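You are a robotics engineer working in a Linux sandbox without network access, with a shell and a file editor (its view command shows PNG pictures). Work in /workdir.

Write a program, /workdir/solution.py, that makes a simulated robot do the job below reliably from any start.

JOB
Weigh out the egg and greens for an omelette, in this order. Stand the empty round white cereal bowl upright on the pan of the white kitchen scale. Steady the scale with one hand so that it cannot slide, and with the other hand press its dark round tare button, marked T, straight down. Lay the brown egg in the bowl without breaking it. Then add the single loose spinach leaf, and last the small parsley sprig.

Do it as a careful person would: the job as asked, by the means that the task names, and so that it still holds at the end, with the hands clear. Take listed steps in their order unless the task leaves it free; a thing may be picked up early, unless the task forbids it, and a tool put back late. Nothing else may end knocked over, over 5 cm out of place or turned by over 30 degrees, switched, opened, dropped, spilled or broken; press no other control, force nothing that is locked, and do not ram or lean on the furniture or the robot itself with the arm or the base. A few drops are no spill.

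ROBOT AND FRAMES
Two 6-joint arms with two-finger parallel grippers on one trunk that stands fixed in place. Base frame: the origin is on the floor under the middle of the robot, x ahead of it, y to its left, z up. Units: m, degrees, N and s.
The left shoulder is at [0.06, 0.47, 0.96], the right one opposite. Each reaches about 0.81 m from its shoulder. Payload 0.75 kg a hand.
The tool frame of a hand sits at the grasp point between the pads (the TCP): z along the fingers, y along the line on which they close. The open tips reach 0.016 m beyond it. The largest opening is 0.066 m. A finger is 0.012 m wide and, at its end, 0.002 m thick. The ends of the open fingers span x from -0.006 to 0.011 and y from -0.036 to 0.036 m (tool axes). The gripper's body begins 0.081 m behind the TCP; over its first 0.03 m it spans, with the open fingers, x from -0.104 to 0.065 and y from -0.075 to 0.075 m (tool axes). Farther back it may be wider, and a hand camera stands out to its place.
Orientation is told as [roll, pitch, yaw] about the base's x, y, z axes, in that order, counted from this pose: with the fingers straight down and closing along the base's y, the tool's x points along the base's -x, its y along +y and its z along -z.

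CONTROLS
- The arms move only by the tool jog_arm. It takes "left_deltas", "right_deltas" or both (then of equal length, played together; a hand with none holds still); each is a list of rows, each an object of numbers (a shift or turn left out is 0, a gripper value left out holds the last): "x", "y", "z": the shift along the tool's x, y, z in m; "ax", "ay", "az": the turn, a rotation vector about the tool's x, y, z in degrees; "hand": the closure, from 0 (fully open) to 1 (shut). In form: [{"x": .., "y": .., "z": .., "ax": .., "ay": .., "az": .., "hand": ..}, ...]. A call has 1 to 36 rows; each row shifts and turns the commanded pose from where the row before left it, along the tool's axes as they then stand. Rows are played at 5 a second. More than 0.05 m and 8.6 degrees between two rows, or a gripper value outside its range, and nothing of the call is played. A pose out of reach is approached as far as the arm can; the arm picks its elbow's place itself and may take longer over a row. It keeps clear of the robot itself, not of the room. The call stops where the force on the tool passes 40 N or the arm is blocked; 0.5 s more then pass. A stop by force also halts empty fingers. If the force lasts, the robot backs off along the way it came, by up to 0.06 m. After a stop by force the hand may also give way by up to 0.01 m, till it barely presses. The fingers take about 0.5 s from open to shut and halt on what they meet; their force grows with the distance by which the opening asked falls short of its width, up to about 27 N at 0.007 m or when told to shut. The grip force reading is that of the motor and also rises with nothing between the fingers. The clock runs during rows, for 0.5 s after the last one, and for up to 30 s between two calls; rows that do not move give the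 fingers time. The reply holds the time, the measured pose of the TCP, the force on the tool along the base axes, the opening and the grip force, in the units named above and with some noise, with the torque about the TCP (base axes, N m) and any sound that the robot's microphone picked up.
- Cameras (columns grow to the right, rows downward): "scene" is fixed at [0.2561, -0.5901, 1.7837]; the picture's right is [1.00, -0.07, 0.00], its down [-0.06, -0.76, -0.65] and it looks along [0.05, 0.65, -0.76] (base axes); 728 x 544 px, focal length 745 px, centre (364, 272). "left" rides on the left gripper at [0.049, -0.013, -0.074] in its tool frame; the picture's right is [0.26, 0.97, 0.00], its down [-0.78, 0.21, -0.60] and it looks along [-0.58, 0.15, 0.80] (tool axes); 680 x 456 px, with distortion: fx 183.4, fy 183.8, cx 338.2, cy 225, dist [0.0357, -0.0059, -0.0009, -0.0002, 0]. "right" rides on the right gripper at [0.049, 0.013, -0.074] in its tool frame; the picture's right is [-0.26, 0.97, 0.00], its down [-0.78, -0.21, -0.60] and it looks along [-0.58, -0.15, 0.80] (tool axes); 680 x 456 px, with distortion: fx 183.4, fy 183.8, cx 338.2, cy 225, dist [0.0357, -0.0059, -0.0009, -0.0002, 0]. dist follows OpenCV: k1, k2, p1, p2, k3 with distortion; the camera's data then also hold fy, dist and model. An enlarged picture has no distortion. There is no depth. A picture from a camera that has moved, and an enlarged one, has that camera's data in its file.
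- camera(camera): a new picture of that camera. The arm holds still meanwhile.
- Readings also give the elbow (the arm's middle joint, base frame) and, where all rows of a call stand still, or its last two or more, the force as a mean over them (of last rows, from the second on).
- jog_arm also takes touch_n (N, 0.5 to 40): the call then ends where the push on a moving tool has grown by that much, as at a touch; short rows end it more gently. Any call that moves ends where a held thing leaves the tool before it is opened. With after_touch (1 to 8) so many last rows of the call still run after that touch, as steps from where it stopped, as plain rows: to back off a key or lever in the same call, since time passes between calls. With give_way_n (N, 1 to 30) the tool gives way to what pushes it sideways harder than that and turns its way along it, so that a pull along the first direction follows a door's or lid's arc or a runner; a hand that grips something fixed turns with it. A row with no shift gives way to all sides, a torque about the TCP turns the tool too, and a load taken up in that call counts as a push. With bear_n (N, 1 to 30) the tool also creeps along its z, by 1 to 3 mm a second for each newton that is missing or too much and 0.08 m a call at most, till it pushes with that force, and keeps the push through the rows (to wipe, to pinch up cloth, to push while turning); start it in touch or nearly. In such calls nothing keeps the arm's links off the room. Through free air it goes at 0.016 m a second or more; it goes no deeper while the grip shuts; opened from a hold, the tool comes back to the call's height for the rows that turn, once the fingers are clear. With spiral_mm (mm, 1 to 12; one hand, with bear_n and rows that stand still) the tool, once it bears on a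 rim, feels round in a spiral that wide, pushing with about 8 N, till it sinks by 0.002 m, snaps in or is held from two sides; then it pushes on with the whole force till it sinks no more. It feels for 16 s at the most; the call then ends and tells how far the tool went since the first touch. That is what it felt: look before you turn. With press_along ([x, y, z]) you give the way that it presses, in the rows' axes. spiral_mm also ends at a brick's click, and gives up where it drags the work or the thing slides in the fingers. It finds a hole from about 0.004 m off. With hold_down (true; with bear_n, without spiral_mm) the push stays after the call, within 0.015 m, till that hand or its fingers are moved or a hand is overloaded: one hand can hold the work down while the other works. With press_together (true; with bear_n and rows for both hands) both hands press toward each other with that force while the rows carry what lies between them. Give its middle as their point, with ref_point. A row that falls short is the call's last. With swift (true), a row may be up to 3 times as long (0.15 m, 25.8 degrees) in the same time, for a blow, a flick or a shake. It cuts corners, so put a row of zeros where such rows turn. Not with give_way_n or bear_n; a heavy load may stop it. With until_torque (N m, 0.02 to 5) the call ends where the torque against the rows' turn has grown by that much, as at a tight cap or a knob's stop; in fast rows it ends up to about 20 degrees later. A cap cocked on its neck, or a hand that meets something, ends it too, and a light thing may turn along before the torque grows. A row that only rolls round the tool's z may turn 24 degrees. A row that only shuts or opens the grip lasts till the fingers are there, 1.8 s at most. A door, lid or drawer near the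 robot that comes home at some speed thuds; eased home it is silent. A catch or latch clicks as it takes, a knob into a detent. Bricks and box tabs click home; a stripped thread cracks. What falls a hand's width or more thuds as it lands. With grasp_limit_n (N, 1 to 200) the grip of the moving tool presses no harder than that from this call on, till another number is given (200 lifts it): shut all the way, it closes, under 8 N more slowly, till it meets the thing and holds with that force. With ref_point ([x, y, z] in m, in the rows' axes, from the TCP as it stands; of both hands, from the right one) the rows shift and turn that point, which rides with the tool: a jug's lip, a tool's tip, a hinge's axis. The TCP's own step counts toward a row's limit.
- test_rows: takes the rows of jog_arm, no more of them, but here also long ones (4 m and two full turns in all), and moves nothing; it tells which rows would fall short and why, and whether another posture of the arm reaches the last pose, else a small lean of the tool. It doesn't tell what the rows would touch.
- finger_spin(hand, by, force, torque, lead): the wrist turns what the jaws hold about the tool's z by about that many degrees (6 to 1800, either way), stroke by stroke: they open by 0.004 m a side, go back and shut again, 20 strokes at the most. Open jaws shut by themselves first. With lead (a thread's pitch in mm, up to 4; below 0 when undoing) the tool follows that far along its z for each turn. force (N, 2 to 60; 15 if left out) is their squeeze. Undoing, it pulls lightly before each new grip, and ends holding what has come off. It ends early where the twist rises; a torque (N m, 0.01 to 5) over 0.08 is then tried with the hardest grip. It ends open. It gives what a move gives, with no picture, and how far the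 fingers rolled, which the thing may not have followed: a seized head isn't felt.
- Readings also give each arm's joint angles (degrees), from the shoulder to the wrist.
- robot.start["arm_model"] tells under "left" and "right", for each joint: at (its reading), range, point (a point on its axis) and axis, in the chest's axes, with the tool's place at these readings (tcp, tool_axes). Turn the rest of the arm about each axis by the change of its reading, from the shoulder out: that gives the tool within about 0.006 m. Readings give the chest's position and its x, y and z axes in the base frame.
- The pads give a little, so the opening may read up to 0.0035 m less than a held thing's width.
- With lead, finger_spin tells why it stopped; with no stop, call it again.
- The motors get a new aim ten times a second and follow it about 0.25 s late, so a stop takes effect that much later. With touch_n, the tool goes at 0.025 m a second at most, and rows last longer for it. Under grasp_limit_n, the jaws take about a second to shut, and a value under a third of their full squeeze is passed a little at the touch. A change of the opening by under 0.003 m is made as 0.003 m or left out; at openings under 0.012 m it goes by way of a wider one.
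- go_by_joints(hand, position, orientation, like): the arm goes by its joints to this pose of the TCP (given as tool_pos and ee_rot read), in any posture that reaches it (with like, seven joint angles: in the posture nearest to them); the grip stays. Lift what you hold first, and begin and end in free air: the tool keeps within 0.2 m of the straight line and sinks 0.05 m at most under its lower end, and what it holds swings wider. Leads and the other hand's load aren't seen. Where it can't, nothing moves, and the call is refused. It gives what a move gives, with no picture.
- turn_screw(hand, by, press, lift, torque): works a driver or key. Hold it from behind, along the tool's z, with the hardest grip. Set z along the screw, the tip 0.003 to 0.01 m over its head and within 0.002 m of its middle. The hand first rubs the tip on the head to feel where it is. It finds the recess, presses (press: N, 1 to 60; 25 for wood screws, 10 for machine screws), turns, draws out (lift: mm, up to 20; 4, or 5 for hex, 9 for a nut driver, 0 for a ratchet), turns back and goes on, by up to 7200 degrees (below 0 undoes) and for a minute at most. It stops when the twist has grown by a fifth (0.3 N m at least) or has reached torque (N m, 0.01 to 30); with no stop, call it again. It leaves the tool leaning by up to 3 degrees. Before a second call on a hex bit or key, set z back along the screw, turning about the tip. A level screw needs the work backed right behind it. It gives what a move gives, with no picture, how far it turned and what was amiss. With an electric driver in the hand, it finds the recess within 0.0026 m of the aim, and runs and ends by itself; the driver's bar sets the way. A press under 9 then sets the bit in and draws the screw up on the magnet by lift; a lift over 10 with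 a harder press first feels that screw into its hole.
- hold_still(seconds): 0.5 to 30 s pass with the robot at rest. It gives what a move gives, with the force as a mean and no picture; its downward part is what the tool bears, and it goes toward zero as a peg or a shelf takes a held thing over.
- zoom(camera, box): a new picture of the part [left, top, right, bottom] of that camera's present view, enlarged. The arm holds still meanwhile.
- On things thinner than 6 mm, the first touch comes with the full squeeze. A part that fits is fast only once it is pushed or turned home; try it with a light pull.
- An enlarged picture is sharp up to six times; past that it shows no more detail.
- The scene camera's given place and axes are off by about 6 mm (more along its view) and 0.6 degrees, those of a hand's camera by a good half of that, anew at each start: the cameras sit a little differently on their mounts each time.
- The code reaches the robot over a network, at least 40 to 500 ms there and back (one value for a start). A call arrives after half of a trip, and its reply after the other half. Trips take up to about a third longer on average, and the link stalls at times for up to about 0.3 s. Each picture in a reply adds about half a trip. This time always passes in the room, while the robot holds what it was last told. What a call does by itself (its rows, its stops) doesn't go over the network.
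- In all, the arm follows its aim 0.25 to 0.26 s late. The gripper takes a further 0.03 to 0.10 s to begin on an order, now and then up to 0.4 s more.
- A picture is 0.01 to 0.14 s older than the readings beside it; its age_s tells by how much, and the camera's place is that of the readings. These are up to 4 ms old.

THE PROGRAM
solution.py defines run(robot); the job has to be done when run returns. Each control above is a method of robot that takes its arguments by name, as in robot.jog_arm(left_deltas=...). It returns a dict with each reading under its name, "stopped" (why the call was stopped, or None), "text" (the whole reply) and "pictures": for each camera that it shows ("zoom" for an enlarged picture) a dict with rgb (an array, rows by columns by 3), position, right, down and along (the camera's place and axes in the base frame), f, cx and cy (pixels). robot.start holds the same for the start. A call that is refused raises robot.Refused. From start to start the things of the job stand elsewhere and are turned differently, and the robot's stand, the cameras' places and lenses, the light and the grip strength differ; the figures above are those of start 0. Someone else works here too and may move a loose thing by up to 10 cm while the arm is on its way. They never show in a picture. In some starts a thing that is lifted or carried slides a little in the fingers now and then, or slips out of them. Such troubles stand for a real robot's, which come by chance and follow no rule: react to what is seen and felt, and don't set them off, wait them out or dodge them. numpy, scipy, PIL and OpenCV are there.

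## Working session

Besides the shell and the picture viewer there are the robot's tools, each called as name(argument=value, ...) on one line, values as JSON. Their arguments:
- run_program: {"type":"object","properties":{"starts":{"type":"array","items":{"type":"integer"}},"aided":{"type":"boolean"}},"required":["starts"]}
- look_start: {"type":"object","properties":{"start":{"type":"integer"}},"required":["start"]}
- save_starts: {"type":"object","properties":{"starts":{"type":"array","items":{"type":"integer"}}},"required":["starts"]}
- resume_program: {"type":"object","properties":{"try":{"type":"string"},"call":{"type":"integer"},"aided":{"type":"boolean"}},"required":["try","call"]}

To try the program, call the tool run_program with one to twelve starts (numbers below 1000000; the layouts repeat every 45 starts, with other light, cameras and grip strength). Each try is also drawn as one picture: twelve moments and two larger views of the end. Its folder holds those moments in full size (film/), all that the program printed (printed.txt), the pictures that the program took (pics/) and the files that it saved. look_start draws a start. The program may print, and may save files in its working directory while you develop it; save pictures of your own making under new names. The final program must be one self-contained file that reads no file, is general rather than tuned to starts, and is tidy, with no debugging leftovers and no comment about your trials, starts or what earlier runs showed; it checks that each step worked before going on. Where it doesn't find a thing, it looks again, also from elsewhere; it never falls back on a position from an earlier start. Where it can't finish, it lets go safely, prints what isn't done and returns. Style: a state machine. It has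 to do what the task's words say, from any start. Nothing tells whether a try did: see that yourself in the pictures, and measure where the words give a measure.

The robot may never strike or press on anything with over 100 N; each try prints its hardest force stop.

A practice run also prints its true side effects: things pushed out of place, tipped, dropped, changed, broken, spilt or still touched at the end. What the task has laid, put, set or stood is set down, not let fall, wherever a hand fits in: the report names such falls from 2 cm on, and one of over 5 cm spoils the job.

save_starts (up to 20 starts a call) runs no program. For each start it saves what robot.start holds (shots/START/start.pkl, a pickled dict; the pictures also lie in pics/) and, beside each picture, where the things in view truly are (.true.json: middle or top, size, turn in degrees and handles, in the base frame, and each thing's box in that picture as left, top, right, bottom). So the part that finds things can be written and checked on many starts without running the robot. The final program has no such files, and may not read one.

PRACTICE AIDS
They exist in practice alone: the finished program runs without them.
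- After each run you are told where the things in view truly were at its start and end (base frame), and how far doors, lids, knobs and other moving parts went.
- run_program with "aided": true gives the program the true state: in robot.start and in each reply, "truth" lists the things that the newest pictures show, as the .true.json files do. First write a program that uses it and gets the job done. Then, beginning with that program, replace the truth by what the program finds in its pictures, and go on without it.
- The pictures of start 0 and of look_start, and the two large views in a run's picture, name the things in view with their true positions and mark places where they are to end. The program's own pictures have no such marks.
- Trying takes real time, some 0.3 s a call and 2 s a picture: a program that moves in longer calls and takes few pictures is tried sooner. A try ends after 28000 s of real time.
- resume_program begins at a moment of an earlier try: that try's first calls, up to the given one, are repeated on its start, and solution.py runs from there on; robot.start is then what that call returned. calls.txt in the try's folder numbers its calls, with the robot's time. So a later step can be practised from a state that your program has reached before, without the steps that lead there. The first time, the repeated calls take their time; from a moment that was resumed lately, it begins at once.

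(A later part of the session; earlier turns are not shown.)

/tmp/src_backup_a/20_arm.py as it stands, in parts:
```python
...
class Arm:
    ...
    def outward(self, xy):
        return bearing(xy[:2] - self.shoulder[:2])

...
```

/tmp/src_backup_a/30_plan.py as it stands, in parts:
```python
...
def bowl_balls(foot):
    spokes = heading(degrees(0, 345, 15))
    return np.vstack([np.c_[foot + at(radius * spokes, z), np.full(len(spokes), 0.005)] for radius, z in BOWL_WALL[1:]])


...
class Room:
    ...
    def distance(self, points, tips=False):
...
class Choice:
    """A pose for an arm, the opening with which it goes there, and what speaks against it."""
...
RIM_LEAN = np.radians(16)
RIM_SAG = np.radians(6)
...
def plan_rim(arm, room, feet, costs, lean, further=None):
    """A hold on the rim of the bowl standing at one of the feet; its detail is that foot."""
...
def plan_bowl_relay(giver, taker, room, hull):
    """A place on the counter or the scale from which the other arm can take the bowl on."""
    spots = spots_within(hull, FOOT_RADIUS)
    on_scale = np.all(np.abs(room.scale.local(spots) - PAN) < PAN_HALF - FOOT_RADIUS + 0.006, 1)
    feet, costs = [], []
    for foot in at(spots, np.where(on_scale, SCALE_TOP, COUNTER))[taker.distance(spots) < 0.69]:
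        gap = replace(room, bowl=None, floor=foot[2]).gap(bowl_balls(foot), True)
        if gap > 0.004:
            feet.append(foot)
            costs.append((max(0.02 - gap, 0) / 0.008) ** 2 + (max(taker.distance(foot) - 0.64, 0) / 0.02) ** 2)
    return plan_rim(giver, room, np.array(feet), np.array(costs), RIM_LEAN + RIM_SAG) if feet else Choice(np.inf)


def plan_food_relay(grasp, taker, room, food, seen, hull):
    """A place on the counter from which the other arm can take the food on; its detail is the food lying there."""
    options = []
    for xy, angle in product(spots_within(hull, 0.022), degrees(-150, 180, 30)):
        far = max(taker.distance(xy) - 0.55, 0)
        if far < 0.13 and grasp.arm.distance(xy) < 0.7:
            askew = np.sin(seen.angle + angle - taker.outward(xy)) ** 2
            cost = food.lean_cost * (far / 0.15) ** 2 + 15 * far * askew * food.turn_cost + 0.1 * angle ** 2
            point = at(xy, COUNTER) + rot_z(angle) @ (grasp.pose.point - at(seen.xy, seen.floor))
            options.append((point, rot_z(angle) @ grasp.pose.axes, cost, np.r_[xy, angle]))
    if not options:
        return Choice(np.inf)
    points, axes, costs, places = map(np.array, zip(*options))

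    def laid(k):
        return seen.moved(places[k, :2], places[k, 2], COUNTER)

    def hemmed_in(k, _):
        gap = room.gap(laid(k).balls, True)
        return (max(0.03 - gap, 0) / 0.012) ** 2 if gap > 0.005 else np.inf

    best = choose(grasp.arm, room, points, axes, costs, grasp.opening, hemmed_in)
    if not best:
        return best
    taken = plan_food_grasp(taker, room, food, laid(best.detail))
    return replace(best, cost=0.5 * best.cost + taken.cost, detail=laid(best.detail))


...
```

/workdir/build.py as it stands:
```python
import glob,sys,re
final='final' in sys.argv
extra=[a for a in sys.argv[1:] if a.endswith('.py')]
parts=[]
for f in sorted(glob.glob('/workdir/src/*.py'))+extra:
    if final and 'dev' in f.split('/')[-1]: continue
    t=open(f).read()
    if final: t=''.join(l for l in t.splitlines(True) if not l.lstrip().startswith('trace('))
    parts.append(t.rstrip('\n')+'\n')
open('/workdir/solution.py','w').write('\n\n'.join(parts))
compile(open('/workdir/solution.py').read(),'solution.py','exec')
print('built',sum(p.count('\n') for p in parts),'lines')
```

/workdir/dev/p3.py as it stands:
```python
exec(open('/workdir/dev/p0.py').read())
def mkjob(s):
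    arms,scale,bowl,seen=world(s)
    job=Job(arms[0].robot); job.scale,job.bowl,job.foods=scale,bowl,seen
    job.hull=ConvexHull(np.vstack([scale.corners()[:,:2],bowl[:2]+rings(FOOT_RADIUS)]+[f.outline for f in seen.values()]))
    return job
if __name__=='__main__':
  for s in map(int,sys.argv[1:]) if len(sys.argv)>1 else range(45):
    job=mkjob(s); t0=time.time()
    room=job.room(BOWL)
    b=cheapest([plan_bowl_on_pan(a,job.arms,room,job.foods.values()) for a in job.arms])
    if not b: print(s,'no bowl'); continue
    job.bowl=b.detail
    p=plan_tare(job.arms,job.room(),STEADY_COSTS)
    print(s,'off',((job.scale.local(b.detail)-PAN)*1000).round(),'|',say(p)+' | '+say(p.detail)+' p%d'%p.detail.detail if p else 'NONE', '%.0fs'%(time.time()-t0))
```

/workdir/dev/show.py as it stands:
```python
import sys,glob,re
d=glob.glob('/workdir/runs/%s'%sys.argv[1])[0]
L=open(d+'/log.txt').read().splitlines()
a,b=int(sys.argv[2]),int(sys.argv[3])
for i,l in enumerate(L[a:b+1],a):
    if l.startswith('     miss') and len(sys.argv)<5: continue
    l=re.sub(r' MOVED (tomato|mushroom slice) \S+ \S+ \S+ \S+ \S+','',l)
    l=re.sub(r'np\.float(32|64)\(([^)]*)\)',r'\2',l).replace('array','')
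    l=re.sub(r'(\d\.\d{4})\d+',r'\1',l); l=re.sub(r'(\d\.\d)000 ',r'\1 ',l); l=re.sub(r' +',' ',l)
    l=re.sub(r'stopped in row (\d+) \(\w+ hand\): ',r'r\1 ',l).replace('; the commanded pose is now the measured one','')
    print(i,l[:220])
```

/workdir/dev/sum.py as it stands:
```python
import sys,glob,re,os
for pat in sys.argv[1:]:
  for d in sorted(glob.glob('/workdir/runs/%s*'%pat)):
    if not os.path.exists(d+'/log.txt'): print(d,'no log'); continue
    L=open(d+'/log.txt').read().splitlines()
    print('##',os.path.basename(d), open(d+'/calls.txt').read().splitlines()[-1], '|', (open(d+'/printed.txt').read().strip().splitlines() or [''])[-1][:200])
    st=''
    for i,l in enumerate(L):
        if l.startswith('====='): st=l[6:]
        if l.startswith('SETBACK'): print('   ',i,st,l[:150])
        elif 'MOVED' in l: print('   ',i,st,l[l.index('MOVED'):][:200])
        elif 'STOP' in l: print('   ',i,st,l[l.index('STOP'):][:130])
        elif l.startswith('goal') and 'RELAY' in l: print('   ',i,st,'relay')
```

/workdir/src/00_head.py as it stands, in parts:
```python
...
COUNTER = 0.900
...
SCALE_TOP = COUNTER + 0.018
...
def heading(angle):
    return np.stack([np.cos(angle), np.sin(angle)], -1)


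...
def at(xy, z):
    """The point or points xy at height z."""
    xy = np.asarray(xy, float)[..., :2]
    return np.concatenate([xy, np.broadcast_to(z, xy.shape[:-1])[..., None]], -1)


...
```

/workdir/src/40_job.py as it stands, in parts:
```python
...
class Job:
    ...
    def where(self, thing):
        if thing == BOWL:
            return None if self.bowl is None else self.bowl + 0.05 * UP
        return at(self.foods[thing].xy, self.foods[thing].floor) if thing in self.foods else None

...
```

View /workdir/shots/31/pics/000_scene.png

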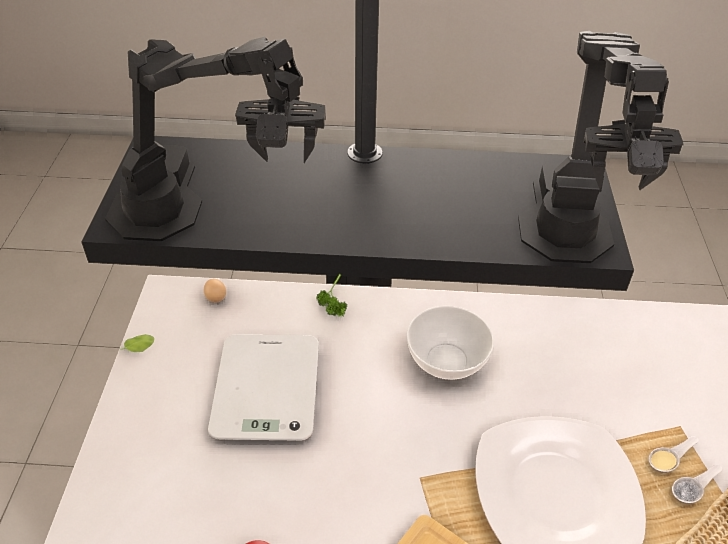

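```bash
cd /workdir && python3 - <<'EOF'
p='src/30_plan.py'
s=open(p).read()
old=s[s.index("    feet, costs = [], []\n    for foot in at(spots"):s.index("def plan_food_relay")]
new='''    feet, costs = [], []
    for foot in at(spots, np.where(on_scale, SCALE_TOP, COUNTER))[taker.distance(spots) < 0.69]:
        gap = replace(room, bowl=None, floor=foot[2]).gap(bowl_balls(foot), True)
        if gap > 0.004:
            feet.append(foot)
            costs.append((max(0.02 - gap, 0) / 0.008) ** 2)

    @lru_cache(maxsize=None)
    def taking(k):
        # The bowl may come to stand a little farther off than planned.
        foot = feet[k] + at(0.008 * heading(taker.outward(feet[k])), 0.0)
        return plan_rim(taker, room, foot[None], np.zeros(1), RIM_LEAN).cost

    return plan_rim(giver, room, np.array(feet), np.array(costs), RIM_LEAN + RIM_SAG, taking) if feet else Choice(np.inf)


'''
s=s.replace(old,new)
open(p,'w').write(s)
EOF
python3 build.py; cat dev/p6.py; (OMP_NUM_THREADS=1 python3 dev/p6.py $(seq 0 2 44) > /tmp/o0 & OMP_NUM_THREADS=1 python3 dev/p6.py $(seq 1 2 44) > /tmp/o1; wait); cat /tmp/o0 /tmp/o1 | sort -n | cut -c1-200
```

```text
built 1914 lines
src=open('/workdir/dev/p3.py').read().split("if __name__")[0]
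exec(src)
def bowl_plan(job):
    out=''
    for hop in range(3):
        grasps=[g for g in map(job.plan_grasp,job.arms) if g]
        opts=[(g,job.plan_delivery(g)) for g in grasps]
        if not opts: return out+' NO GRASP',False
        g,d=min(opts,key=lambda o:o[0].cost+o[1].cost)
        if not d: return out+' NO DELIVERY',False
        job.bowl=d.detail
        out+=' | %s > %s'%(say(g),say(d))
        if job.bowl_on_pan(): return out+' off %s'%((job.scale.local(d.detail)-PAN)*1000).round(),True
        out+=' relay %s'%d.detail.round(3)
    return out+' LOOP',False
if __name__=='__main__':
  for s in map(int,sys.argv[1:]) if len(sys.argv)>1 else range(45):
    job=mkjob(s); t0=time.time()
    out,ok=bowl_plan(job); t1=time.time()
    p=plan_tare(job.arms,job.room(),STEADY_COSTS) if ok else None
    print(s,out,'%.0fs'%(t1-t0),'|| tare',say(p) if p else 'NONE',flush=True)
0  | L 0.0 16° .338 > L 2.3 22° .445 off [-0.  0.] 2s || tare L 5.3 16° .581
1  | L 0.0 16° .355 > L 0.5 22° .527 off [ 3. 11.] 0s || tare R 3.7 16° .573
2  | L 0.0 16° .338 > L 0.7 22° .527 off [ 5. 10.] 1s || tare R 2.3  8° .511
3  | L 0.0 16° .298 > L 1.4 22° .503 off [  5. -10.] 1s || tare R 5.1 16° .572
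4  | L 0.0 16° .382 > L 0.7 22° .507 off [9. 6.] 1s || tare R 2.4 12° .503
5  | L 0.0 16° .416 > L 0.3 22° .559 off [0. 0.] 0s || tare R 2.8  4° .481
6  | L 0.0 16° .315 > L 1.2 22° .440 off [-0. -0.] 1s || tare L 4.2 16° .564
7  | L 0.0 16° .264 > L 2.1 22° .481 off [-10.  -5.] 2s || tare L 3.3 20° .569
8  | L 0.0 16° .287 > L 0.3 22° .560 off [-0.  0.] 0s || tare R 2.9  4° .490
9  | L 0.0 16° .330 > L 6.3 22° .570 off [ 19. -11.] 1s || tare R 2.8 12° .492
10  | L 0.0 16° .409 > L 0.3 22° .560 off [-0.  0.] 0s || tare R 2.9  4° .490
11  | L 0.0 16° .418 > L 7.6 22° .538 off [-9. -6.] 10s || tare L 9.0 40° .569
12  | L 0.0 16° .326 > L 1.9 22° .519 off [ 11. -19.] 1s || tare R 3.6 24° .570
13  | L 0.0 16° .395 > L 0.2 22° .557 off [-10.   6.] 0s || tare L 4.9  4° .565
14  | L 0.0 16° .285 > L 0.8 22° .514 off [10.  5.] 1s || tare R 2.4 12° .515
15  | L 0.0 16° .448 > L 6.6 22° .554 relay [ 0.5  -0.03  0.92] | R 0.0 16° .541 > R 0.6 22° .501 off [ 3. 11.] 2s || tare R 2.7  8° .515
16  | L 0.0 16° .373 > L 0.4 22° .491 off [ 2. 11.] 0s || tare L 4.4  8° .522
17  | L 0.0 16° .396 > L 0.7 22° .447 off [ 2. 11.] 1s || tare R 2.5  8° .527
18  | L 0.0 16° .305 > L 0.7 22° .497 off [-0. -0.] 1s || tare L 3.9  4° .502
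19  | L 0.0 16° .334 > L 6.2 22° .357 relay [0.34 0.11 0.9 ] | R 0.0 16° .550 > R 0.2 22° .446 off [-0.  0.] 1s || tare R 3.1  4° .456
20  | L 0.0 16° .440 > L19.4 22° .430 relay [0.41 0.07 0.9 ] | R 0.0 16° .547 > R13.4 22° .418 off [-20. -10.] 36s || tare L15.3 56° .586
21  | L 0.0 16° .385 > L 0.7 22° .517 off [11. -0.] 1s || tare R 2.9 12° .497
22  | L 0.0 16° .319 > L 2.4 22° .566 off [11. -1.] 1s || tare R 2.6 12° .497
23  | L 0.0 16° .370 > L 7.9 22° .558 off [-11.  -3.] 17s || tare R11.5 20° .591
24  | L 0.0 16° .359 > L 0.2 22° .480 off [  5. -10.] 0s || tare R 2.6  4° .565
25  | L 0.0 16° .386 > L 7.2 22° .502 relay [ 0.35 -0.07  0.9 ] | R 0.0 16° .413 > R 1.2 22° .496 off [-5. 10.] 3s || tare L 5.6 16° .571
26  | L 0.0 16° .331 > L 8.9 22° .554 relay [ 0.5  -0.03  0.92] | R 0.0 16° .541 > R 2.9 22° .512 off [ 10. -20.] 4s || tare R 6.7 24° .570
27  | L 0.0 16° .396 > L 0.7 22° .513 off [  5. -10.] 1s || tare R 1.7 12° .566
28  | L 0.0 16° .409 > L 0.3 22° .560 off [-0.  0.] 0s || tare R 2.9  4° .490
29  | L 0.0 16° .409 > L 0.3 22° .553 off [ 7. -9.] 0s || tare R 3.0  8° .560
30  | L 0.0 16° .404 > L 8.9 22° .567 off [-8.  8.] 10s || tare L 8.6 40° .574
31  | L 0.0 16° .447 > L29.5 22° .572 relay [ 0.4  -0.13  0.9 ] | R 0.0 16° .399 > R20.0 22° .507 off [-10.  -5.] 8s || tare NONE
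32  | L 0.0 16° .341 > L 6.4 22° .383 relay [0.36 0.1  0.9 ] | R 0.0 16° .550 > R 0.4 22° .440 off [ 0. -0.] 1s || tare L 6.0 20° .573
33  | L 0.0 16° .324 > L 5.8 22° .509 off [-9.  6.] 3s || tare L 9.1 36° .573
34  | L 0.0 16° .338 > L 4.1 22° .499 off [-9.  7.] 2s || tare L 7.3 24° .583
35  | L 0.0 16° .382 > L 0.8 22° .471 off [0. 0.] 0s || tare L 2.7 12° .571
36  | L 0.0 16° .438 > L 7.1 22° .458 relay [0.44 0.05 0.9 ] | R 0.3 16° .552 > R 1.0 22° .526 off [8. 7.] 4s || tare R 4.3 12° .520
37  | L 0.0 16° .349 > L 0.4 22° .553 off [-0.  0.] 1s || tare R 2.9  4° .506
38  | L 0.0 16° .427 > L 0.2 22° .549 off [-0. -0.] 0s || tare L 4.0  4° .555
39  | L 0.0 16° .396 > L 7.3 22° .569 off [ 19. -11.] 1s || tare R 2.9 12° .531
40  | L 0.0 16° .382 > L 0.3 22° .541 off [0. 0.] 0s || tare L 4.0  4° .553
41  | L 0.0 16° .265 > L 6.5 22° .503 off [-8. -7.] 11s || tare L 7.6 36° .580
42  | L 0.0 16° .358 > L 0.9 22° .491 off [  5. -10.] 1s || tare R 2.1 16° .565
43  | L 0.0 16° .379 > L 6.3 22° .570 off [ 19. -11.] 1s || tare R 3.2 12° .492
44  | L 0.0 16° .396 > L 3.5 22° .519 off [-10.  -4.] 2s || tare L 7.2 28° .571
```

run_program(starts=[56,57,58,59,60,61,62,63,64,65,66,67], aided=true)

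```text
start 56: the program ran to its end; ended at 255 s after 154 calls; force stops 0; side effects: none; picture: runs/028_start56/film.png
truly, at the start (base frame, m): cereal bowl middle [0.48, 0.2, 0.934], turned -90.0 degrees; kitchen scale pan top [0.48, -0.023, 0.918], turned 89.0 degrees; kitchen scale middle [0.498, -0.023, 0.909], turned 89.0 degrees; kitchen scale tare button middle [0.585, 0.03, 0.919], slid to -0.0 (shut 0.0, open 0.002); egg middle [0.517, -0.15, 0.919], turned -132.0 degrees; spinach leaf middle [0.319, -0.173, 0.904], turned -128.0 degrees; parsley sprig middle [0.344, 0.259, 0.921], turned 86.0 degrees
truly, at the end (base frame, m): cereal bowl middle [0.478, -0.035, 0.952], turned -106.0 degrees; kitchen scale pan top [0.48, -0.023, 0.918], turned 89.0 degrees; kitchen scale middle [0.498, -0.023, 0.909], turned 89.0 degrees; kitchen scale tare button middle [0.585, 0.03, 0.919], slid to -0.0 (shut 0.0, open 0.002); egg middle [0.482, -0.03, 0.945], turned -33.0 degrees; spinach leaf middle [0.45, -0.026, 0.939], turned -97.0 degrees; parsley sprig middle [0.47, -0.045, 0.966], turned 79.0 degrees; china garlic spoon middle [0.635, 0.645, 0.916], turned -59.0 degrees
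truly, parts that move: kitchen scale tare button slides from 0 (shut) to 2 (open) mm: -0 at the start, -0 to 2 on the way, -0 at the end; top right island drawer slides from 0 (shut) to 475 (open) mm: 0 at the start, 0 to 0 on the way, 0 at the end; dial turns from 0 (shut) to 355 (open) degrees: 0 at the start, 0 to 0 on the way, 0 at the end; second right island drawer slides from 0 (shut) to 475 (open) mm: 0 at the start, 0 to 0 on the way, 0 at the end; third right island drawer slides from 0 (shut) to 475 (open) mm: 0 at the start, 0 to 0 on the way, 0 at the end
All done.

start 57: the program ran to its end; ended at 350 s after 219 calls; force stops 0; side effects: none; picture: runs/028_start57/film.png
truly, at the start (base frame, m): cereal bowl middle [0.426, 0.329, 0.934], turned 23.0 degrees; kitchen scale pan top [0.564, 0.067, 0.918], turned -91.0 degrees; kitchen scale middle [0.546, 0.067, 0.909], turned -91.0 degrees; kitchen scale tare button middle [0.459, 0.013, 0.919], slid to -0.0 (shut 0.0, open 0.002); egg middle [0.504, -0.144, 0.919], turned -146.0 degrees; spinach leaf middle [0.361, -0.159, 0.904], turned 55.0 degrees; parsley sprig middle [0.37, 0.102, 0.921], turned -112.0 degrees
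truly, at the end (base frame, m): cereal bowl middle [0.56, 0.082, 0.952], turned 6.0 degrees; kitchen scale pan top [0.564, 0.067, 0.918], turned -91.0 degrees; kitchen scale middle [0.546, 0.067, 0.909], turned -91.0 degrees; kitchen scale tare button middle [0.46, 0.013, 0.919], slid to -0.0 (shut 0.0, open 0.002); egg middle [0.558, 0.081, 0.945], turned -135.0 degrees; spinach leaf middle [0.565, 0.108, 0.938], turned -20.0 degrees; parsley sprig middle [0.527, 0.068, 0.976], turned -121.0 degrees
truly, parts that move: kitchen scale tare button slides from 0 (shut) to 2 (open) mm: -0 at the start, -0 to 2 on the way, -0 at the end; top right island drawer slides from 0 (shut) to 475 (open) mm: 0 at the start, 0 to 0 on the way, 0 at the end; dial turns from 0 (shut) to 355 (open) degrees: 0 at the start, 0 to 0 on the way, 0 at the end; second right island drawer slides from 0 (shut) to 475 (open) mm: 0 at the start, 0 to 0 on the way, 0 at the end
All done.

start 58: the program ran to its end; ended at 335 s after 201 calls; force stops 0; side effects: none; picture: runs/028_start58/film.png
truly, at the start (base frame, m): cereal bowl middle [0.45, 0.202, 0.934], turned -7.0 degrees; kitchen scale pan top [0.471, -0.048, 0.918], turned 180.0 degrees; kitchen scale middle [0.471, -0.03, 0.909], turned 180.0 degrees; kitchen scale tare button middle [0.416, 0.056, 0.919], slid to -0.0 (shut 0.0, open 0.002); egg middle [0.299, -0.203, 0.919], turned -22.0 degrees; spinach leaf middle [0.318, -0.078, 0.904], turned -102.0 degrees; parsley sprig middle [0.296, 0.261, 0.921], turned 171.0 degrees
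truly, at the end (base frame, m): cereal bowl middle [0.47, -0.06, 0.952], turned -19.0 degrees; kitchen scale pan top [0.471, -0.048, 0.918], turned 180.0 degrees; kitchen scale middle [0.471, -0.03, 0.909], turned 180.0 degrees; kitchen scale tare button middle [0.416, 0.056, 0.919], slid to -0.0 (shut 0.0, open 0.002); egg middle [0.476, -0.066, 0.945], turned -43.0 degrees; spinach leaf middle [0.449, -0.059, 0.945], turned -109.0 degrees; parsley sprig middle [0.481, -0.038, 0.971], turned -41.0 degrees; square dinner plate middle [0.659, 0.502, 0.914], turned -83.0 degrees
truly, parts that move: kitchen scale tare button slides from 0 (shut) to 2 (open) mm: -0 at the start, -0 to 2 on the way, -0 at the end; top right island drawer slides from 0 (shut) to 475 (open) mm: 0 at the start, 0 to 0 on the way, 0 at the end; dial turns from 0 (shut) to 355 (open) degrees: 0 at the start, 0 to 0 on the way, 0 at the end
While adding the spinach leaf: the right arm was stopped in row 10 (right hand): the held thing left the tool.
All done.

start 59: the program ran to its end; ended at 248 s after 158 calls; force stops 1, the hardest at 40 N; side effects: none; picture: runs/028_start59/film.png
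truly, at the start (base frame, m): cereal bowl middle [0.357, 0.302, 0.934], turned -149.0 degrees; kitchen scale pan top [0.476, 0.008, 0.918], turned -90.0 degrees; kitchen scale middle [0.458, 0.008, 0.909], turned -90.0 degrees; kitchen scale tare button middle [0.372, -0.048, 0.919], slid to -0.0 (shut 0.0, open 0.002); egg middle [0.401, -0.177, 0.919], turned -111.0 degrees; spinach leaf middle [0.427, -0.144, 0.904], turned 70.0 degrees; parsley sprig middle [0.297, 0.131, 0.921], turned -89.0 degrees; top right island drawer middle [0.477, 0.02, 0.779], slid to 0.0 (shut 0.0, open 0.475)
truly, at the end (base frame, m): cereal bowl middle [0.484, -0.006, 0.952], turned -163.0 degrees; kitchen scale pan top [0.476, 0.008, 0.918], turned -90.0 degrees; kitchen scale middle [0.458, 0.008, 0.909], turned -90.0 degrees; kitchen scale tare button middle [0.372, -0.048, 0.919], slid to -0.0 (shut 0.0, open 0.002); egg middle [0.497, 0.009, 0.946], turned -66.0 degrees; spinach leaf middle [0.468, 0.008, 0.945], turned 113.0 degrees; parsley sprig middle [0.482, -0.03, 0.965], turned -43.0 degrees; square dinner plate middle [0.659, 0.453, 0.914], turned -83.0 degrees; china salt spoon middle [0.635, 0.669, 0.916], turned -57.0 degrees
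truly, parts that move: kitchen scale tare button slides from 0 (shut) to 2 (open) mm: -0 at the start, -0 to 2 on the way, -0 at the end; top right island drawer slides from 0 (shut) to 475 (open) mm: 0 at the start, 0 to 0 on the way, 0 at the end; dial turns from 0 (shut) to 355 (open) degrees: 0 at the start, 0 to 0 on the way, 0 at the end
While laying the egg in the bowl: the right arm was stopped in row 5 (right hand): the force on the tool passed its limit at 40 N (the readings are from after the stop).
All done.

start 60: the program ran to its end; ended at 359 s after 209 calls; force stops 0; side effects: none; picture: runs/028_start60/film.png
truly, at the start (base frame, m): cereal bowl middle [0.481, 0.144, 0.934], turned -73.0 degrees; kitchen scale pan top [0.535, -0.078, 0.918], turned -103.0 degrees; kitchen scale middle [0.517, -0.074, 0.909], turned -103.0 degrees; kitchen scale tare button middle [0.421, -0.108, 0.919], slid to -0.0 (shut 0.0, open 0.002); egg middle [0.511, -0.246, 0.919], turned 112.0 degrees; spinach leaf middle [0.313, -0.157, 0.904], turned 14.0 degrees; parsley sprig middle [0.327, 0.107, 0.921], turned -117.0 degrees
truly, at the end (base frame, m): cereal bowl middle [0.538, -0.084, 0.952], turned -110.0 degrees; kitchen scale pan top [0.535, -0.078, 0.918], turned -103.0 degrees; kitchen scale middle [0.517, -0.074, 0.909], turned -103.0 degrees; kitchen scale tare button middle [0.421, -0.108, 0.919], slid to -0.0 (shut 0.0, open 0.002); egg middle [0.554, -0.066, 0.947], turned 127.0 degrees; spinach leaf middle [0.519, -0.083, 0.943], turned 87.0 degrees; parsley sprig middle [0.555, -0.127, 0.961], turned -91.0 degrees; china garlic spoon middle [0.635, 0.645, 0.916], turned -59.0 degrees
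truly, parts that move: kitchen scale tare button slides from 0 (shut) to 2 (open) mm: -0 at the start, -0 to 2 on the way, -0 at the end; top right island drawer slides from 0 (shut) to 475 (open) mm: 0 at the start, 0 to 0 on the way, 0 at the end; second right island drawer slides from 0 (shut) to 475 (open) mm: 0 at the start, 0 to 0 on the way, 0 at the end; dial turns from 0 (shut) to 355 (open) degrees: 0 at the start, 0 to 0 on the way, 0 at the end; third right island drawer slides from 0 (shut) to 475 (open) mm: 0 at the start, 0 to 0 on the way, 0 at the end
While adding the parsley sprig: the right arm was stopped in row 1 (right hand): the held thing left the tool.
While adding the parsley sprig: the right arm was stopped in row 3 (right hand): the held thing left the tool.
All done.

start 61: the program ran to its end; ended at 394 s after 220 calls; force stops 0; side effects: none; picture: runs/028_start61/film.png
truly, at the start (base frame, m): cereal bowl middle [0.478, 0.307, 0.934], turned 89.0 degrees; kitchen scale pan top [0.502, 0.057, 0.918], turned 162.0 degrees; kitchen scale middle [0.508, 0.074, 0.909], turned 162.0 degrees; kitchen scale tare button middle [0.482, 0.173, 0.919], slid to -0.0 (shut 0.0, open 0.002); egg middle [0.542, -0.167, 0.919], turned 112.0 degrees; spinach leaf middle [0.331, -0.203, 0.904], turned -81.0 degrees; parsley sprig middle [0.318, 0.173, 0.921], turned 75.0 degrees
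truly, at the end (base frame, m): cereal bowl middle [0.499, 0.059, 0.952], turned 67.0 degrees; kitchen scale pan top [0.503, 0.057, 0.918], turned 162.0 degrees; kitchen scale middle [0.508, 0.074, 0.909], turned 162.0 degrees; kitchen scale tare button middle [0.482, 0.173, 0.919], slid to -0.0 (shut 0.0, open 0.002); egg middle [0.507, 0.053, 0.945], turned 57.0 degrees; spinach leaf middle [0.47, 0.058, 0.939], turned -81.0 degrees; parsley sprig middle [0.535, 0.08, 0.972], turned 14.0 degrees
truly, parts that move: kitchen scale tare button slides from 0 (shut) to 2 (open) mm: -0 at the start, -0 to 2 on the way, -0 at the end; top right island drawer slides from 0 (shut) to 475 (open) mm: 0 at the start, 0 to 0 on the way, 0 at the end; dial turns from 0 (shut) to 355 (open) degrees: 0 at the start, 0 to 0 on the way, 0 at the end; second right island drawer slides from 0 (shut) to 475 (open) mm: 0 at the start, 0 to 0 on the way, 0 at the end
All done.

start 62: the program ran to its end; ended at 265 s after 166 calls; force stops 0; side effects: none; picture: runs/028_start62/film.png
truly, at the start (base frame, m): cereal bowl middle [0.48, 0.25, 0.934], turned -90.0 degrees; kitchen scale pan top [0.406, 0.059, 0.918], turned -82.0 degrees; kitchen scale middle [0.388, 0.057, 0.909], turned -82.0 degrees; kitchen scale tare button middle [0.31, -0.009, 0.919], slid to -0.0 (shut 0.0, open 0.002); egg middle [0.524, -0.13, 0.919], turned 79.0 degrees; spinach leaf middle [0.419, -0.101, 0.904], turned -65.0 degrees; parsley sprig middle [0.313, 0.259, 0.921], turned 63.0 degrees
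truly, at the end (base frame, m): cereal bowl middle [0.415, 0.041, 0.952], turned -114.0 degrees; kitchen scale pan top [0.406, 0.059, 0.918], turned -82.0 degrees; kitchen scale middle [0.388, 0.057, 0.909], turned -82.0 degrees; kitchen scale tare button middle [0.31, -0.009, 0.919], slid to -0.0 (shut 0.0, open 0.002); egg middle [0.42, 0.056, 0.945], turned 143.0 degrees; spinach leaf middle [0.432, 0.021, 0.947], turned 153.0 degrees; parsley sprig middle [0.401, 0.035, 0.973], turned 54.0 degrees
truly, parts that move: kitchen scale tare button slides from 0 (shut) to 2 (open) mm: -0 at the start, -0 to 2 on the way, -0 at the end; top right island drawer slides from 0 (shut) to 475 (open) mm: 0 at the start, 0 to 0 on the way, 0 at the end; second right island drawer slides from 0 (shut) to 475 (open) mm: 0 at the start, 0 to 0 on the way, 0 at the end; dial turns from 0 (shut) to 355 (open) degrees: 0 at the start, 0 to 0 on the way, 0 at the end
All done.

start 63: the program ran to its end; ended at 373 s after 231 calls; force stops 0; side effects: none; picture: runs/028_start63/film.png
truly, at the start (base frame, m): cereal bowl middle [0.403, 0.34, 0.934], turned -25.0 degrees; kitchen scale pan top [0.503, 0.065, 0.918], turned -165.0 degrees; kitchen scale middle [0.498, 0.082, 0.909], turned -165.0 degrees; kitchen scale tare button middle [0.423, 0.151, 0.919], slid to -0.0 (shut 0.0, open 0.002); egg middle [0.371, -0.271, 0.919], turned 2.0 degrees; spinach leaf middle [0.29, -0.185, 0.904], turned -166.0 degrees; parsley sprig middle [0.27, 0.052, 0.921], turned -175.0 degrees
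truly, at the end (base frame, m): cereal bowl middle [0.507, 0.054, 0.952], turned -50.0 degrees; kitchen scale pan top [0.503, 0.065, 0.918], turned -165.0 degrees; kitchen scale middle [0.498, 0.082, 0.909], turned -165.0 degrees; kitchen scale tare button middle [0.423, 0.151, 0.919], slid to -0.0 (shut 0.0, open 0.002); egg middle [0.518, 0.042, 0.945], turned 44.0 degrees; spinach leaf middle [0.482, 0.068, 0.937], turned 88.0 degrees; parsley sprig middle [0.485, 0.041, 0.978], turned -128.0 degrees; china garlic spoon middle [0.585, 0.645, 0.916], turned -59.0 degrees; square dinner plate middle [0.659, 0.453, 0.914], turned -83.0 degrees; china salt spoon middle [0.635, 0.669, 0.916], turned -57.0 degrees
truly, parts that move: kitchen scale tare button slides from 0 (shut) to 2 (open) mm: -0 at the start, -0 to 2 on the way, -0 at the end; top right island drawer slides from 0 (shut) to 475 (open) mm: 0 at the start, 0 to 0 on the way, 0 at the end; dial turns from 0 (shut) to 355 (open) degrees: 0 at the start, 0 to 0 on the way, 0 at the end; second right island drawer slides from 0 (shut) to 475 (open) mm: 0 at the start, 0 to 0 on the way, 0 at the end; third right island drawer slides from 0 (shut) to 475 (open) mm: 0 at the start, 0 to 0 on the way, 0 at the end
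All done.

start 64: the program ran to its end; ended at 280 s after 181 calls; force stops 0; side effects: none; picture: runs/028_start64/film.png
truly, at the start (base frame, m): cereal bowl middle [0.366, 0.208, 0.934], turned -148.0 degrees; kitchen scale pan top [0.468, -0.11, 0.918], turned -90.0 degrees; kitchen scale middle [0.45, -0.11, 0.909], turned -90.0 degrees; kitchen scale tare button middle [0.364, -0.165, 0.919], slid to -0.0 (shut 0.0, open 0.002); egg middle [0.405, -0.225, 0.919], turned -142.0 degrees; spinach leaf middle [0.272, -0.188, 0.904], turned -36.0 degrees; parsley sprig middle [0.265, -0.03, 0.921], turned 84.0 degrees; top right island drawer middle [0.477, -0.08, 0.779], slid to 0.0 (shut 0.0, open 0.475)
truly, at the end (base frame, m): cereal bowl middle [0.476, -0.094, 0.952], turned 179.0 degrees; kitchen scale pan top [0.468, -0.11, 0.918], turned -90.0 degrees; kitchen scale middle [0.45, -0.11, 0.909], turned -90.0 degrees; kitchen scale tare button middle [0.364, -0.165, 0.919], slid to -0.0 (shut 0.0, open 0.002); egg middle [0.49, -0.08, 0.945], turned 172.0 degrees; spinach leaf middle [0.458, -0.083, 0.945], turned -101.0 degrees; parsley sprig middle [0.457, -0.119, 0.973], turned -143.0 degrees; china garlic spoon middle [0.585, 0.545, 0.916], turned -59.0 degrees; china salt spoon middle [0.636, 0.569, 0.916], turned -57.0 degrees; mushroom slice middle [0.659, 0.636, 0.955], turned -180.0 degrees; mushroom slice middle [0.667, 0.634, 0.962], turned -27.0 degrees; square dinner plate middle [0.659, 0.352, 0.914], turned -83.0 degrees; mushroom slice middle [0.658, 0.669, 0.953], turned -144.0 degrees
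truly, parts that move: kitchen scale tare button slides from 0 (shut) to 2 (open) mm: -0 at the start, -0 to 2 on the way, -0 at the end; top right island drawer slides from 0 (shut) to 475 (open) mm: 0 at the start, 0 to 0 on the way, 0 at the end; dial turns from 0 (shut) to 355 (open) degrees: 0 at the start, 0 to 0 on the way, 0 at the end
All done.

start 65: the program ran to its end; ended at 337 s after 185 calls; force stops 0; side effects: none; picture: runs/028_start65/film.png
truly, at the start (base frame, m): cereal bowl middle [0.43, 0.1, 0.934], turned -90.0 degrees; kitchen scale pan top [0.474, -0.132, 0.918], turned 94.0 degrees; kitchen scale middle [0.492, -0.131, 0.909], turned 94.0 degrees; kitchen scale tare button middle [0.574, -0.07, 0.919], slid to -0.0 (shut 0.0, open 0.002); egg middle [0.385, -0.334, 0.919], turned 11.0 degrees; spinach leaf middle [0.257, -0.294, 0.904], turned 120.0 degrees; parsley sprig middle [0.279, 0.009, 0.921], turned 166.0 degrees; top right island drawer middle [0.477, -0.08, 0.779], slid to 0.0 (shut 0.0, open 0.475)
truly, at the end (base frame, m): cereal bowl middle [0.456, -0.133, 0.952], turned -110.0 degrees; kitchen scale pan top [0.474, -0.132, 0.918], turned 94.0 degrees; kitchen scale middle [0.492, -0.131, 0.909], turned 94.0 degrees; kitchen scale tare button middle [0.574, -0.07, 0.919], slid to -0.0 (shut 0.0, open 0.002); egg middle [0.458, -0.134, 0.945], turned -43.0 degrees; spinach leaf middle [0.431, -0.143, 0.956], turned 43.0 degrees; parsley sprig middle [0.433, -0.116, 0.973], turned -167.0 degrees; china garlic spoon middle [0.585, 0.545, 0.916], turned -59.0 degrees; china salt spoon middle [0.635, 0.569, 0.916], turned -57.0 degrees; mushroom slice middle [0.659, 0.636, 0.955],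 turned -180.0 degrees; mushroom slice middle [0.667, 0.634, 0.962], turned -27.0 degrees; square dinner plate middle [0.659, 0.353, 0.914], turned -83.0 degrees; mushroom slice middle [0.658, 0.669, 0.953], turned -144.0 degrees
truly, parts that move: kitchen scale tare button slides from 0 (shut) to 2 (open) mm: -0 at the start, -0 to 2 on the way, -0 at the end; top right island drawer slides from 0 (shut) to 475 (open) mm: 0 at the start, 0 to 0 on the way, 0 at the end; dial turns from 0 (shut) to 355 (open) degrees: 0 at the start, 0 to 0 on the way, 0 at the end
All done.

start 66: the program ran to its end; ended at 275 s after 181 calls; force stops 0; side effects: none; picture: runs/028_start66/film.png
truly, at the start (base frame, m): cereal bowl middle [0.417, 0.177, 0.934], turned -91.0 degrees; kitchen scale pan top [0.468, -0.01, 0.918], turned -90.0 degrees; kitchen scale middle [0.45, -0.01, 0.909], turned -90.0 degrees; kitchen scale tare button middle [0.364, -0.065, 0.919], slid to -0.0 (shut 0.0, open 0.002); egg middle [0.464, -0.194, 0.919], turned 75.0 degrees; spinach leaf middle [0.373, -0.231, 0.904], turned -57.0 degrees; parsley sprig middle [0.277, 0.156, 0.921], turned 84.0 degrees; top right island drawer middle [0.477, 0.02, 0.779], slid to 0.0 (shut 0.0, open 0.475)
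truly, at the end (base frame, m): cereal bowl middle [0.467, -0.018, 0.952], turned -101.0 degrees; kitchen scale pan top [0.468, -0.01, 0.918], turned -90.0 degrees; kitchen scale middle [0.45, -0.01, 0.909], turned -90.0 degrees; kitchen scale tare button middle [0.364, -0.065, 0.919], slid to -0.0 (shut 0.0, open 0.002); egg middle [0.472, -0.012, 0.945], turned 138.0 degrees; spinach leaf middle [0.45, -0.034, 0.958], turned 57.0 degrees; parsley sprig middle [0.466, -0.033, 0.971], turned 102.0 degrees; china garlic spoon middle [0.585, 0.645, 0.916], turned -59.0 degrees; square dinner plate middle [0.659, 0.452, 0.914], turned -83.0 degrees; china salt spoon middle [0.636, 0.669, 0.916], turned -57.0 degrees
truly, parts that move: kitchen scale tare button slides from 0 (shut) to 2 (open) mm: -0 at the start, -0 to 2 on the way, -0 at the end; top right island drawer slides from 0 (shut) to 475 (open) mm: 0 at the start, 0 to 0 on the way, 0 at the end; second right island drawer slides from 0 (shut) to 475 (open) mm: 0 at the start, 0 to 0 on the way, 0 at the end; dial turns from 0 (shut) to 355 (open) degrees: 0 at the start, 0 to 0 on the way, 0 at the end
While adding the spinach leaf: the right arm was stopped in row 15 (right hand): the held thing left the tool.
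While adding the parsley sprig: the left arm was stopped in row 1 (left hand): the held thing left the tool.
All done.

start 67: the program ran to its end; ended at 288 s after 176 calls; force stops 0; side effects: none; picture: runs/028_start67/film.png
truly, at the start (base frame, m): cereal bowl middle [0.399, 0.29, 0.934], turned 19.0 degrees; kitchen scale pan top [0.512, -0.042, 0.918], turned -83.0 degrees; kitchen scale middle [0.494, -0.044, 0.909], turned -83.0 degrees; kitchen scale tare button middle [0.415, -0.109, 0.919], slid to -0.0 (shut 0.0, open 0.002); egg middle [0.42, -0.207, 0.919], turned -132.0 degrees; spinach leaf middle [0.298, -0.116, 0.904], turned 63.0 degrees; parsley sprig middle [0.284, 0.008, 0.921], turned -4.0 degrees; top right island drawer middle [0.477, -0.03, 0.779], slid to 0.0 (shut 0.0, open 0.475)
truly, at the end (base frame, m): cereal bowl middle [0.507, -0.038, 0.952], turned 1.0 degrees; kitchen scale pan top [0.512, -0.042, 0.918], turned -83.0 degrees; kitchen scale middle [0.494, -0.044, 0.909], turned -83.0 degrees; kitchen scale tare button middle [0.415, -0.109, 0.919], slid to -0.0 (shut 0.0, open 0.002); egg middle [0.514, -0.02, 0.945], turned -90.0 degrees; spinach leaf middle [0.511, -0.056, 0.94], turned 19.0 degrees; parsley sprig middle [0.502, -0.049, 0.964], turned -55.0 degrees; china garlic spoon middle [0.585, 0.595, 0.916], turned -59.0 degrees; square dinner plate middle [0.659, 0.403, 0.914], turned -83.0 degrees; china salt spoon middle [0.635, 0.619, 0.916], turned -57.0 degrees
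truly, parts that move: kitchen scale tare button slides from 0 (shut) to 2 (open) mm: -0 at the start, -0 to 2 on the way, -0 at the end; top right island drawer slides from 0 (shut) to 475 (open) mm: 0 at the start, 0 to 0 on the way, 0 at the end; dial turns from 0 (shut) to 355 (open) degrees: 0 at the start, 0 to 0 on the way, 0 at the end; second right island drawer slides from 0 (shut) to 475 (open) mm: 0 at the start, 0 to 0 on the way, 0 at the end; third right island drawer slides from 0 (shut) to 475 (open) mm: 0 at the start, 0 to 0 on the way, 0 at the end
While adding the parsley sprig: the right arm was stopped in row 11 (right hand): the held thing left the tool.
All done.
```

```bash
cd /workdir && python3 dev/sum.py 028 | grep -v -E "PLACE (parsley sprig|spinach leaf) MOVED|STOP" | cut -c1-170; for a in "028_start58 spinach" "028_start66 spinach" "028_start67 parsley" "028_start59 egg" "028_start60 parsley"; do set -- $a; for n in $(grep -n SETBACK runs/$1/log.txt | cut -d: -f1); do echo "--- $1"; python3 dev/show.py $1 $((n-11)) $((n+2)) | cut -c1-180; done; done
```

```text
## 028_start56 154 255.0 s jog_arm | All done.
## 028_start57 219 350.0 s jog_arm | All done.
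    188 PLACE egg relay
    310 PLACE spinach leaf relay
## 028_start58 201 335.1 s jog_arm | All done.
    248 PLACE spinach leaf SETBACK the right arm was stopped in row 10 (right hand): the held thing left the tool
    354 PLACE parsley sprig relay
## 028_start59 158 248.4 s jog_arm | All done.
    200 PLACE egg SETBACK the right arm was stopped in row 5 (right hand): the force on the tool passed its limit at 40 N (the readings are from after the stop)
## 028_start60 209 358.6 s jog_arm | All done.
    403 PLACE parsley sprig SETBACK the right arm was stopped in row 1 (right hand): the held thing left the tool
    405 RECOVER parsley sprig MOVED egg [0.546, -0.06, 0.948]->[0.554, -0.068, 0.947] MOVED spinach leaf [0.52, -0.085, 0.946]->[0.517, -0.083, 0.943]
    417 PLACE parsley sprig SETBACK the right arm was stopped in row 3 (right hand): the held thing left the tool
## 028_start61 220 393.8 s jog_arm | All done.
    186 PLACE egg relay
    303 PLACE spinach leaf relay
## 028_start62 166 264.6 s jog_arm | All done.
## 028_start63 231 373.3 s zoom | All done.
    181 PLACE egg relay
    306 PLACE spinach leaf relay
## 028_start64 181 279.7 s jog_arm | All done.
## 028_start65 185 336.8 s jog_arm | All done.
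## 028_start66 181 275.0 s jog_arm | All done.
    253 PLACE spinach leaf SETBACK the right arm was stopped in row 15 (right hand): the held thing left the tool
    375 PLACE parsley sprig SETBACK the left arm was stopped in row 1 (left hand): the held thing left the tool
## 028_start67 176 287.6 s jog_arm | All done.
    313 PLACE parsley sprig SETBACK the right arm was stopped in row 11 (right hand): the held thing left the tool
--- 028_start58
238  jog right 184.0 1 [ 0.3235 -0.0739 0.9183] L 0.474 F 6 -1.0 o 0.0400 | [0.317, -0.076, 0.904] tilt 10
239  jog right 184.9 1 [ 0.3234 -0.074 0.9183] L 0.474 F 8 -3.1 o 0.0400 | [0.317, -0.076, 0.904] tilt 10
240  jog right 185.9 1 [ 0.3231 -0.0744 0.9183] L 0.474 F 16 0.1 o 0.0400 | [0.317, -0.077, 0.904] tilt 10
241  jog right 186.8 1 [ 0.3229 -0.0745 0.9184] L 0.474 F 14 -2.2 o 0.0400 | [0.317, -0.077, 0.904] tilt 10
242  jog right 187.7 1 [ 0.3229 -0.0745 0.9186] L 0.474 F 10 -4.7 o 0.0400 | [0.316, -0.077, 0.904] tilt 10
243  jog right 189.7 6 [ 0.3236 -0.0749 0.9503] L 0.474 F 13 -2.7 o 0.0400 | [0.318, -0.076, 0.936] tilt 13
245 ===== PLACE spinach leaf
246 goal right cost 10.7 lean 18 L 0.545 roll 3 at [ 0.4641 -0.0765 0.9801] open 0.050 1459
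247  jog right 194.2 12 [ 0.4347 -0.078 1.0537] L 0.532 F 1 0.1 o 0.0114 STOP r10 the held thing left the tool | [0.333, -0.045, 0.904] tilt 173 MOVED spinach leaf [0.318, -0.076, 
248 SETBACK the right arm was r10 the held thing left the tool
249 ===== RECOVER spinach leaf
250  jog right 195.5 3 [ 0.4318 -0.0799 1.0721] L 0.532 F 19 3.7 o 0.0 | [0.333, -0.045, 0.904] tilt 173
--- 028_start66
243  jog right 178.7 1 [ 0.3671 -0.2205 0.9118] L 0.432 F 6 0.9 o 0.0395 | [0.377, -0.229, 0.904] tilt 10
244  jog right 179.5 1 [ 0.3675 -0.2203 0.9118] L 0.432 F 6 2.2 o 0.0395 | [0.377, -0.229, 0.904] tilt 10
245  jog right 180.3 1 [ 0.3675 -0.2204 0.9119] L 0.432 F 3 -2.6 o 0.0395 | [0.377, -0.229, 0.904] tilt 10
246  jog right 181.2 1 [ 0.3676 -0.2202 0.912 ] L 0.432 F 10 -1.3 o 0.0395 | [0.377, -0.229, 0.904] tilt 10
247  jog right 182.1 1 [ 0.3676 -0.2202 0.9121] L 0.432 F 5 -4.0 o 0.0395 | [0.377, -0.229, 0.904] tilt 10
248  jog right 183.9 6 [ 0.3699 -0.2189 0.9475] L 0.432 F 13 -0.9 o 0.0395 | [0.38, -0.227, 0.94] tilt 11
250 ===== PLACE spinach leaf
251 goal right cost 9.9 lean 18 L 0.564 roll -6 at [ 0.4426 -0.024 0.9741] open 0.050 1257
252  jog right 189.0 18 [ 0.4343 -0.0564 1.0481] L 0.552 F 1 -0.7 o 0.0148 STOP r15 the held thing left the tool | [0.471, -0.143, 0.904] tilt 10 MOVED spinach leaf [0.38, -0.227, 
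253 SETBACK the right arm was r15 the held thing left the tool
254 ===== RECOVER spinach leaf
255  jog right 190.3 3 [ 0.4322 -0.0589 1.0649] L 0.552 F 25 7.6 o 0.0 | [0.471, -0.143, 0.904] tilt 10
--- 028_start66
365 goal left cost 8.1 lean 36 L 0.547 roll -33 at [ 0.4491 -0.0289 0.9815] open 0.039 1081
366  jog left 257.8 16 [ 0.445 -0.02 1.0656] L 0.566 F 26 -6.7 o 0.0289 | [0.457, -0.012, 1.048] tilt 42
368  look left v033
369 bowl [(0.5904, ([ 0.4611, -0.0101, 0.918 ]))]
370  jog left 260.1 6 [ 0.448 -0.0302 1.0131] L 0.570 F 27 -6.8 o 0.0289 | [0.46, -0.021, 0.996] tilt 38
372  jog left 261.3 3 [ 0.4472 -0.0315 1.0039] L 0.570 F 22 -3.9 o 0.0289 | [0.459, -0.022, 0.987] tilt 37 MOVED spinach leaf [0.455, -0.036, 0.957]->[0.455, -0.039, 0.96]
374  jog left 263.7 1 [ 0.4484 -0.0318 0.9987] L 0.571 F 17 5.6 o 0.0 STOP r1 the held thing left the tool | [0.466, -0.033, 0.971] tilt 39 MOVED spinach leaf [0.455, -0.039, 0.96]
375 SETBACK the left arm was r1 the held thing left the tool
376 ===== RECOVER parsley sprig
377  jog left 264.9 3 [ 0.4475 -0.0306 1.0104] L 0.572 F 18 -0.2 o 0.0 | [0.466, -0.033, 0.971] tilt 39
--- 028_start67
303  jog right 230.6 3 [0.2471 0.0077 0.9215] L 0.545 F 24 -4.2 o 0.0570 | [0.284, 0.008, 0.921] tilt 21
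305 at grasp [ 0.7896 -0.4164 -0.5467]
306  jog right 233.5 2 [0.2473 0.008 0.9214] L 0.546 F 11 0.2 o 0.0320 | [0.282, 0.009, 0.921] tilt 22
307  jog right 234.4 1 [0.2474 0.008 0.9214] L 0.545 F 10 1.3 o 0.0320 | [0.282, 0.009, 0.921] tilt 21
308  jog right 236.2 6 [0.2473 0.0092 0.9516] L 0.546 F 8 -7.8 o 0.0320 | [0.283, 0.01, 0.952] tilt 21
310 ===== PLACE parsley sprig
311 goal right cost 6.2 lean 24 L 0.566 roll 25 at [ 0.484 -0.0275 0.9706] open 0.042 417
312  jog right 240.7 17 [ 0.3946 -0.0053 1.0299] L 0.564 F 7 -3.2 o 0.0007 STOP r11 the held thing left the tool | [0.376, 0.062, 0.921] tilt 21 MOVED parsley sprig [0.283, 0.01, 0
313 SETBACK the right arm was r11 the held thing left the tool
314 ===== RECOVER parsley sprig
315  jog right 242.0 3 [ 0.3931 -0.0073 1.0481] L 0.564 F 25 6.8 o 0.0 | [0.376, 0.062, 0.921] tilt 21
--- 028_start59
190  jog right 144.6 4 [0.469 0.0063 0.9558] L 0.587 F 12 6.4 o 0.0411 | [0.489, -0.002, 0.949] tilt 127
192  jog right 145.4 1 [0.4688 0.0067 0.9536] L 0.587 F 32 -5.2 o 0.0410 | [0.489, -0.002, 0.947] tilt 126
193  jog right 146.3 1 [0.4696 0.0075 0.9529] L 0.588 F 32 -3.2 o 0.0410 | [0.49, -0.001, 0.947] tilt 123
194  jog right 147.1 1 [0.4701 0.0088 0.9521] L 0.588 F 20 12.4 o 0.0410 | [0.49, 0.0, 0.947] tilt 120
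195  jog right 147.9 1 [0.4699 0.009 0.9518] L 0.588 F 10 10.2 o 0.0406 | [0.49, 0.001, 0.947] tilt 119
196  jog right 148.8 1 [0.4695 0.0095 0.9501] L 0.588 F 16 13.0 o 0.0406 | [0.49, 0.001, 0.947] tilt 119
197 landed 0.0075 [-1.2479 1.0425 -3.0324]
198  jog right 150.5 2 [0.4695 0.0096 0.9498] L 0.588 F 21 5.8 o 0.0514 | [0.497, 0.003, 0.945] tilt 98
199  jog right 151.9 9 [0.4704 0.0096 0.978 ] L 0.590 F 17 -3.8 o 0.0514 STOP r5 the force on the tool passed its limit at 40 N (the readings are from after the stop) | [0.497, 0.0
200 SETBACK the right arm was r5 the force on the tool passed its limit at 40 N (the readings are from after the stop)
201 ===== RECOVER egg
202  jog right 153.4 4 [0.4698 0.0094 0.9956] L 0.590 F 19 0.7 o 0.0514 | [0.497, 0.003, 0.945] tilt 98
--- 028_start60
393 goal right cost 3.3 lean 24 L 0.560 roll -1 at [ 0.5258 -0.0787 0.9665] open 0.043 531
394  jog right 322.2 19 [ 0.5224 -0.084 1.05 ] L 0.563 F 23 2.2 o 0.0308 | [0.52, -0.101, 1.04] tilt 40
396  look right v037
397 bowl [(0.5807, ([ 0.5326, -0.0766, 0.918 ]))]
398  jog right 324.7 6 [ 0.5261 -0.0822 1.0023] L 0.566 F 23 -3.8 o 0.0308 | [0.524, -0.1, 0.996] tilt 45 MOVED spinach leaf [0.53, -0.09, 0.952]->[0.528, -0.091, 0.948]
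400  jog right 326.4 4 [ 0.5267 -0.0808 0.9955] L 0.566 F 12 10.4 o 0.0304 | [0.526, -0.099, 0.993] tilt 59
402  jog right 328.3 1 [ 0.5252 -0.0805 0.9816] L 0.566 F 14 -4.1 o 0.0247 STOP r1 the held thing left the tool | [0.528, -0.102, 0.991] tilt 102 MOVED egg [0.553, -0.067, 0.946]->
403 SETBACK the right arm was r1 the held thing left the tool
404 ===== RECOVER parsley sprig
405  jog right 330.5 3 [ 0.5258 -0.0812 0.9987] L 0.566 F 16 -1.8 o 0.0182 | [0.534, -0.101, 0.996] tilt 104 MOVED egg [0.546, -0.06, 0.948]->[0.554, -0.068, 0.947] MOVED spinach l
--- 028_start60
407  jog right 331.4 1 [ 0.5258 -0.0812 0.9991] L 0.566 F 16 -0.4 o 0.0182 | [0.534, -0.1, 0.996] tilt 104
408 ===== PLACE parsley sprig
409 goal right cost 3.1 lean 24 L 0.559 roll -1 at [ 0.5244 -0.0794 0.9667] open 0.043 536
410  jog right 333.4 5 [ 0.5173 -0.0837 1.0536] L 0.562 F 26 4.9 o 0.0182 | [0.526, -0.102, 1.05] tilt 103
412  look right v038
413 bowl [(0.6434, ([ 0.5319, -0.0781, 0.918 ]))]
414  jog right 335.9 6 [ 0.5245 -0.0823 0.9948] L 0.564 F 18 -2.1 o 0.0182 | [0.532, -0.101, 0.992] tilt 105
416  jog right 337.9 3 [ 0.5242 -0.0825 0.9899] L 0.564 F 17 -6.8 o 0.0148 STOP r3 the held thing left the tool | [0.53, -0.098, 0.993] tilt 107
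417 SETBACK the right arm was r3 the held thing left the tool
418 ===== RECOVER parsley sprig
419  jog right 339.8 3 [ 0.5234 -0.0834 1.0086] L 0.564 F 31 6.0 o 0.0137 | [0.533, -0.099, 1.01] tilt 113
```

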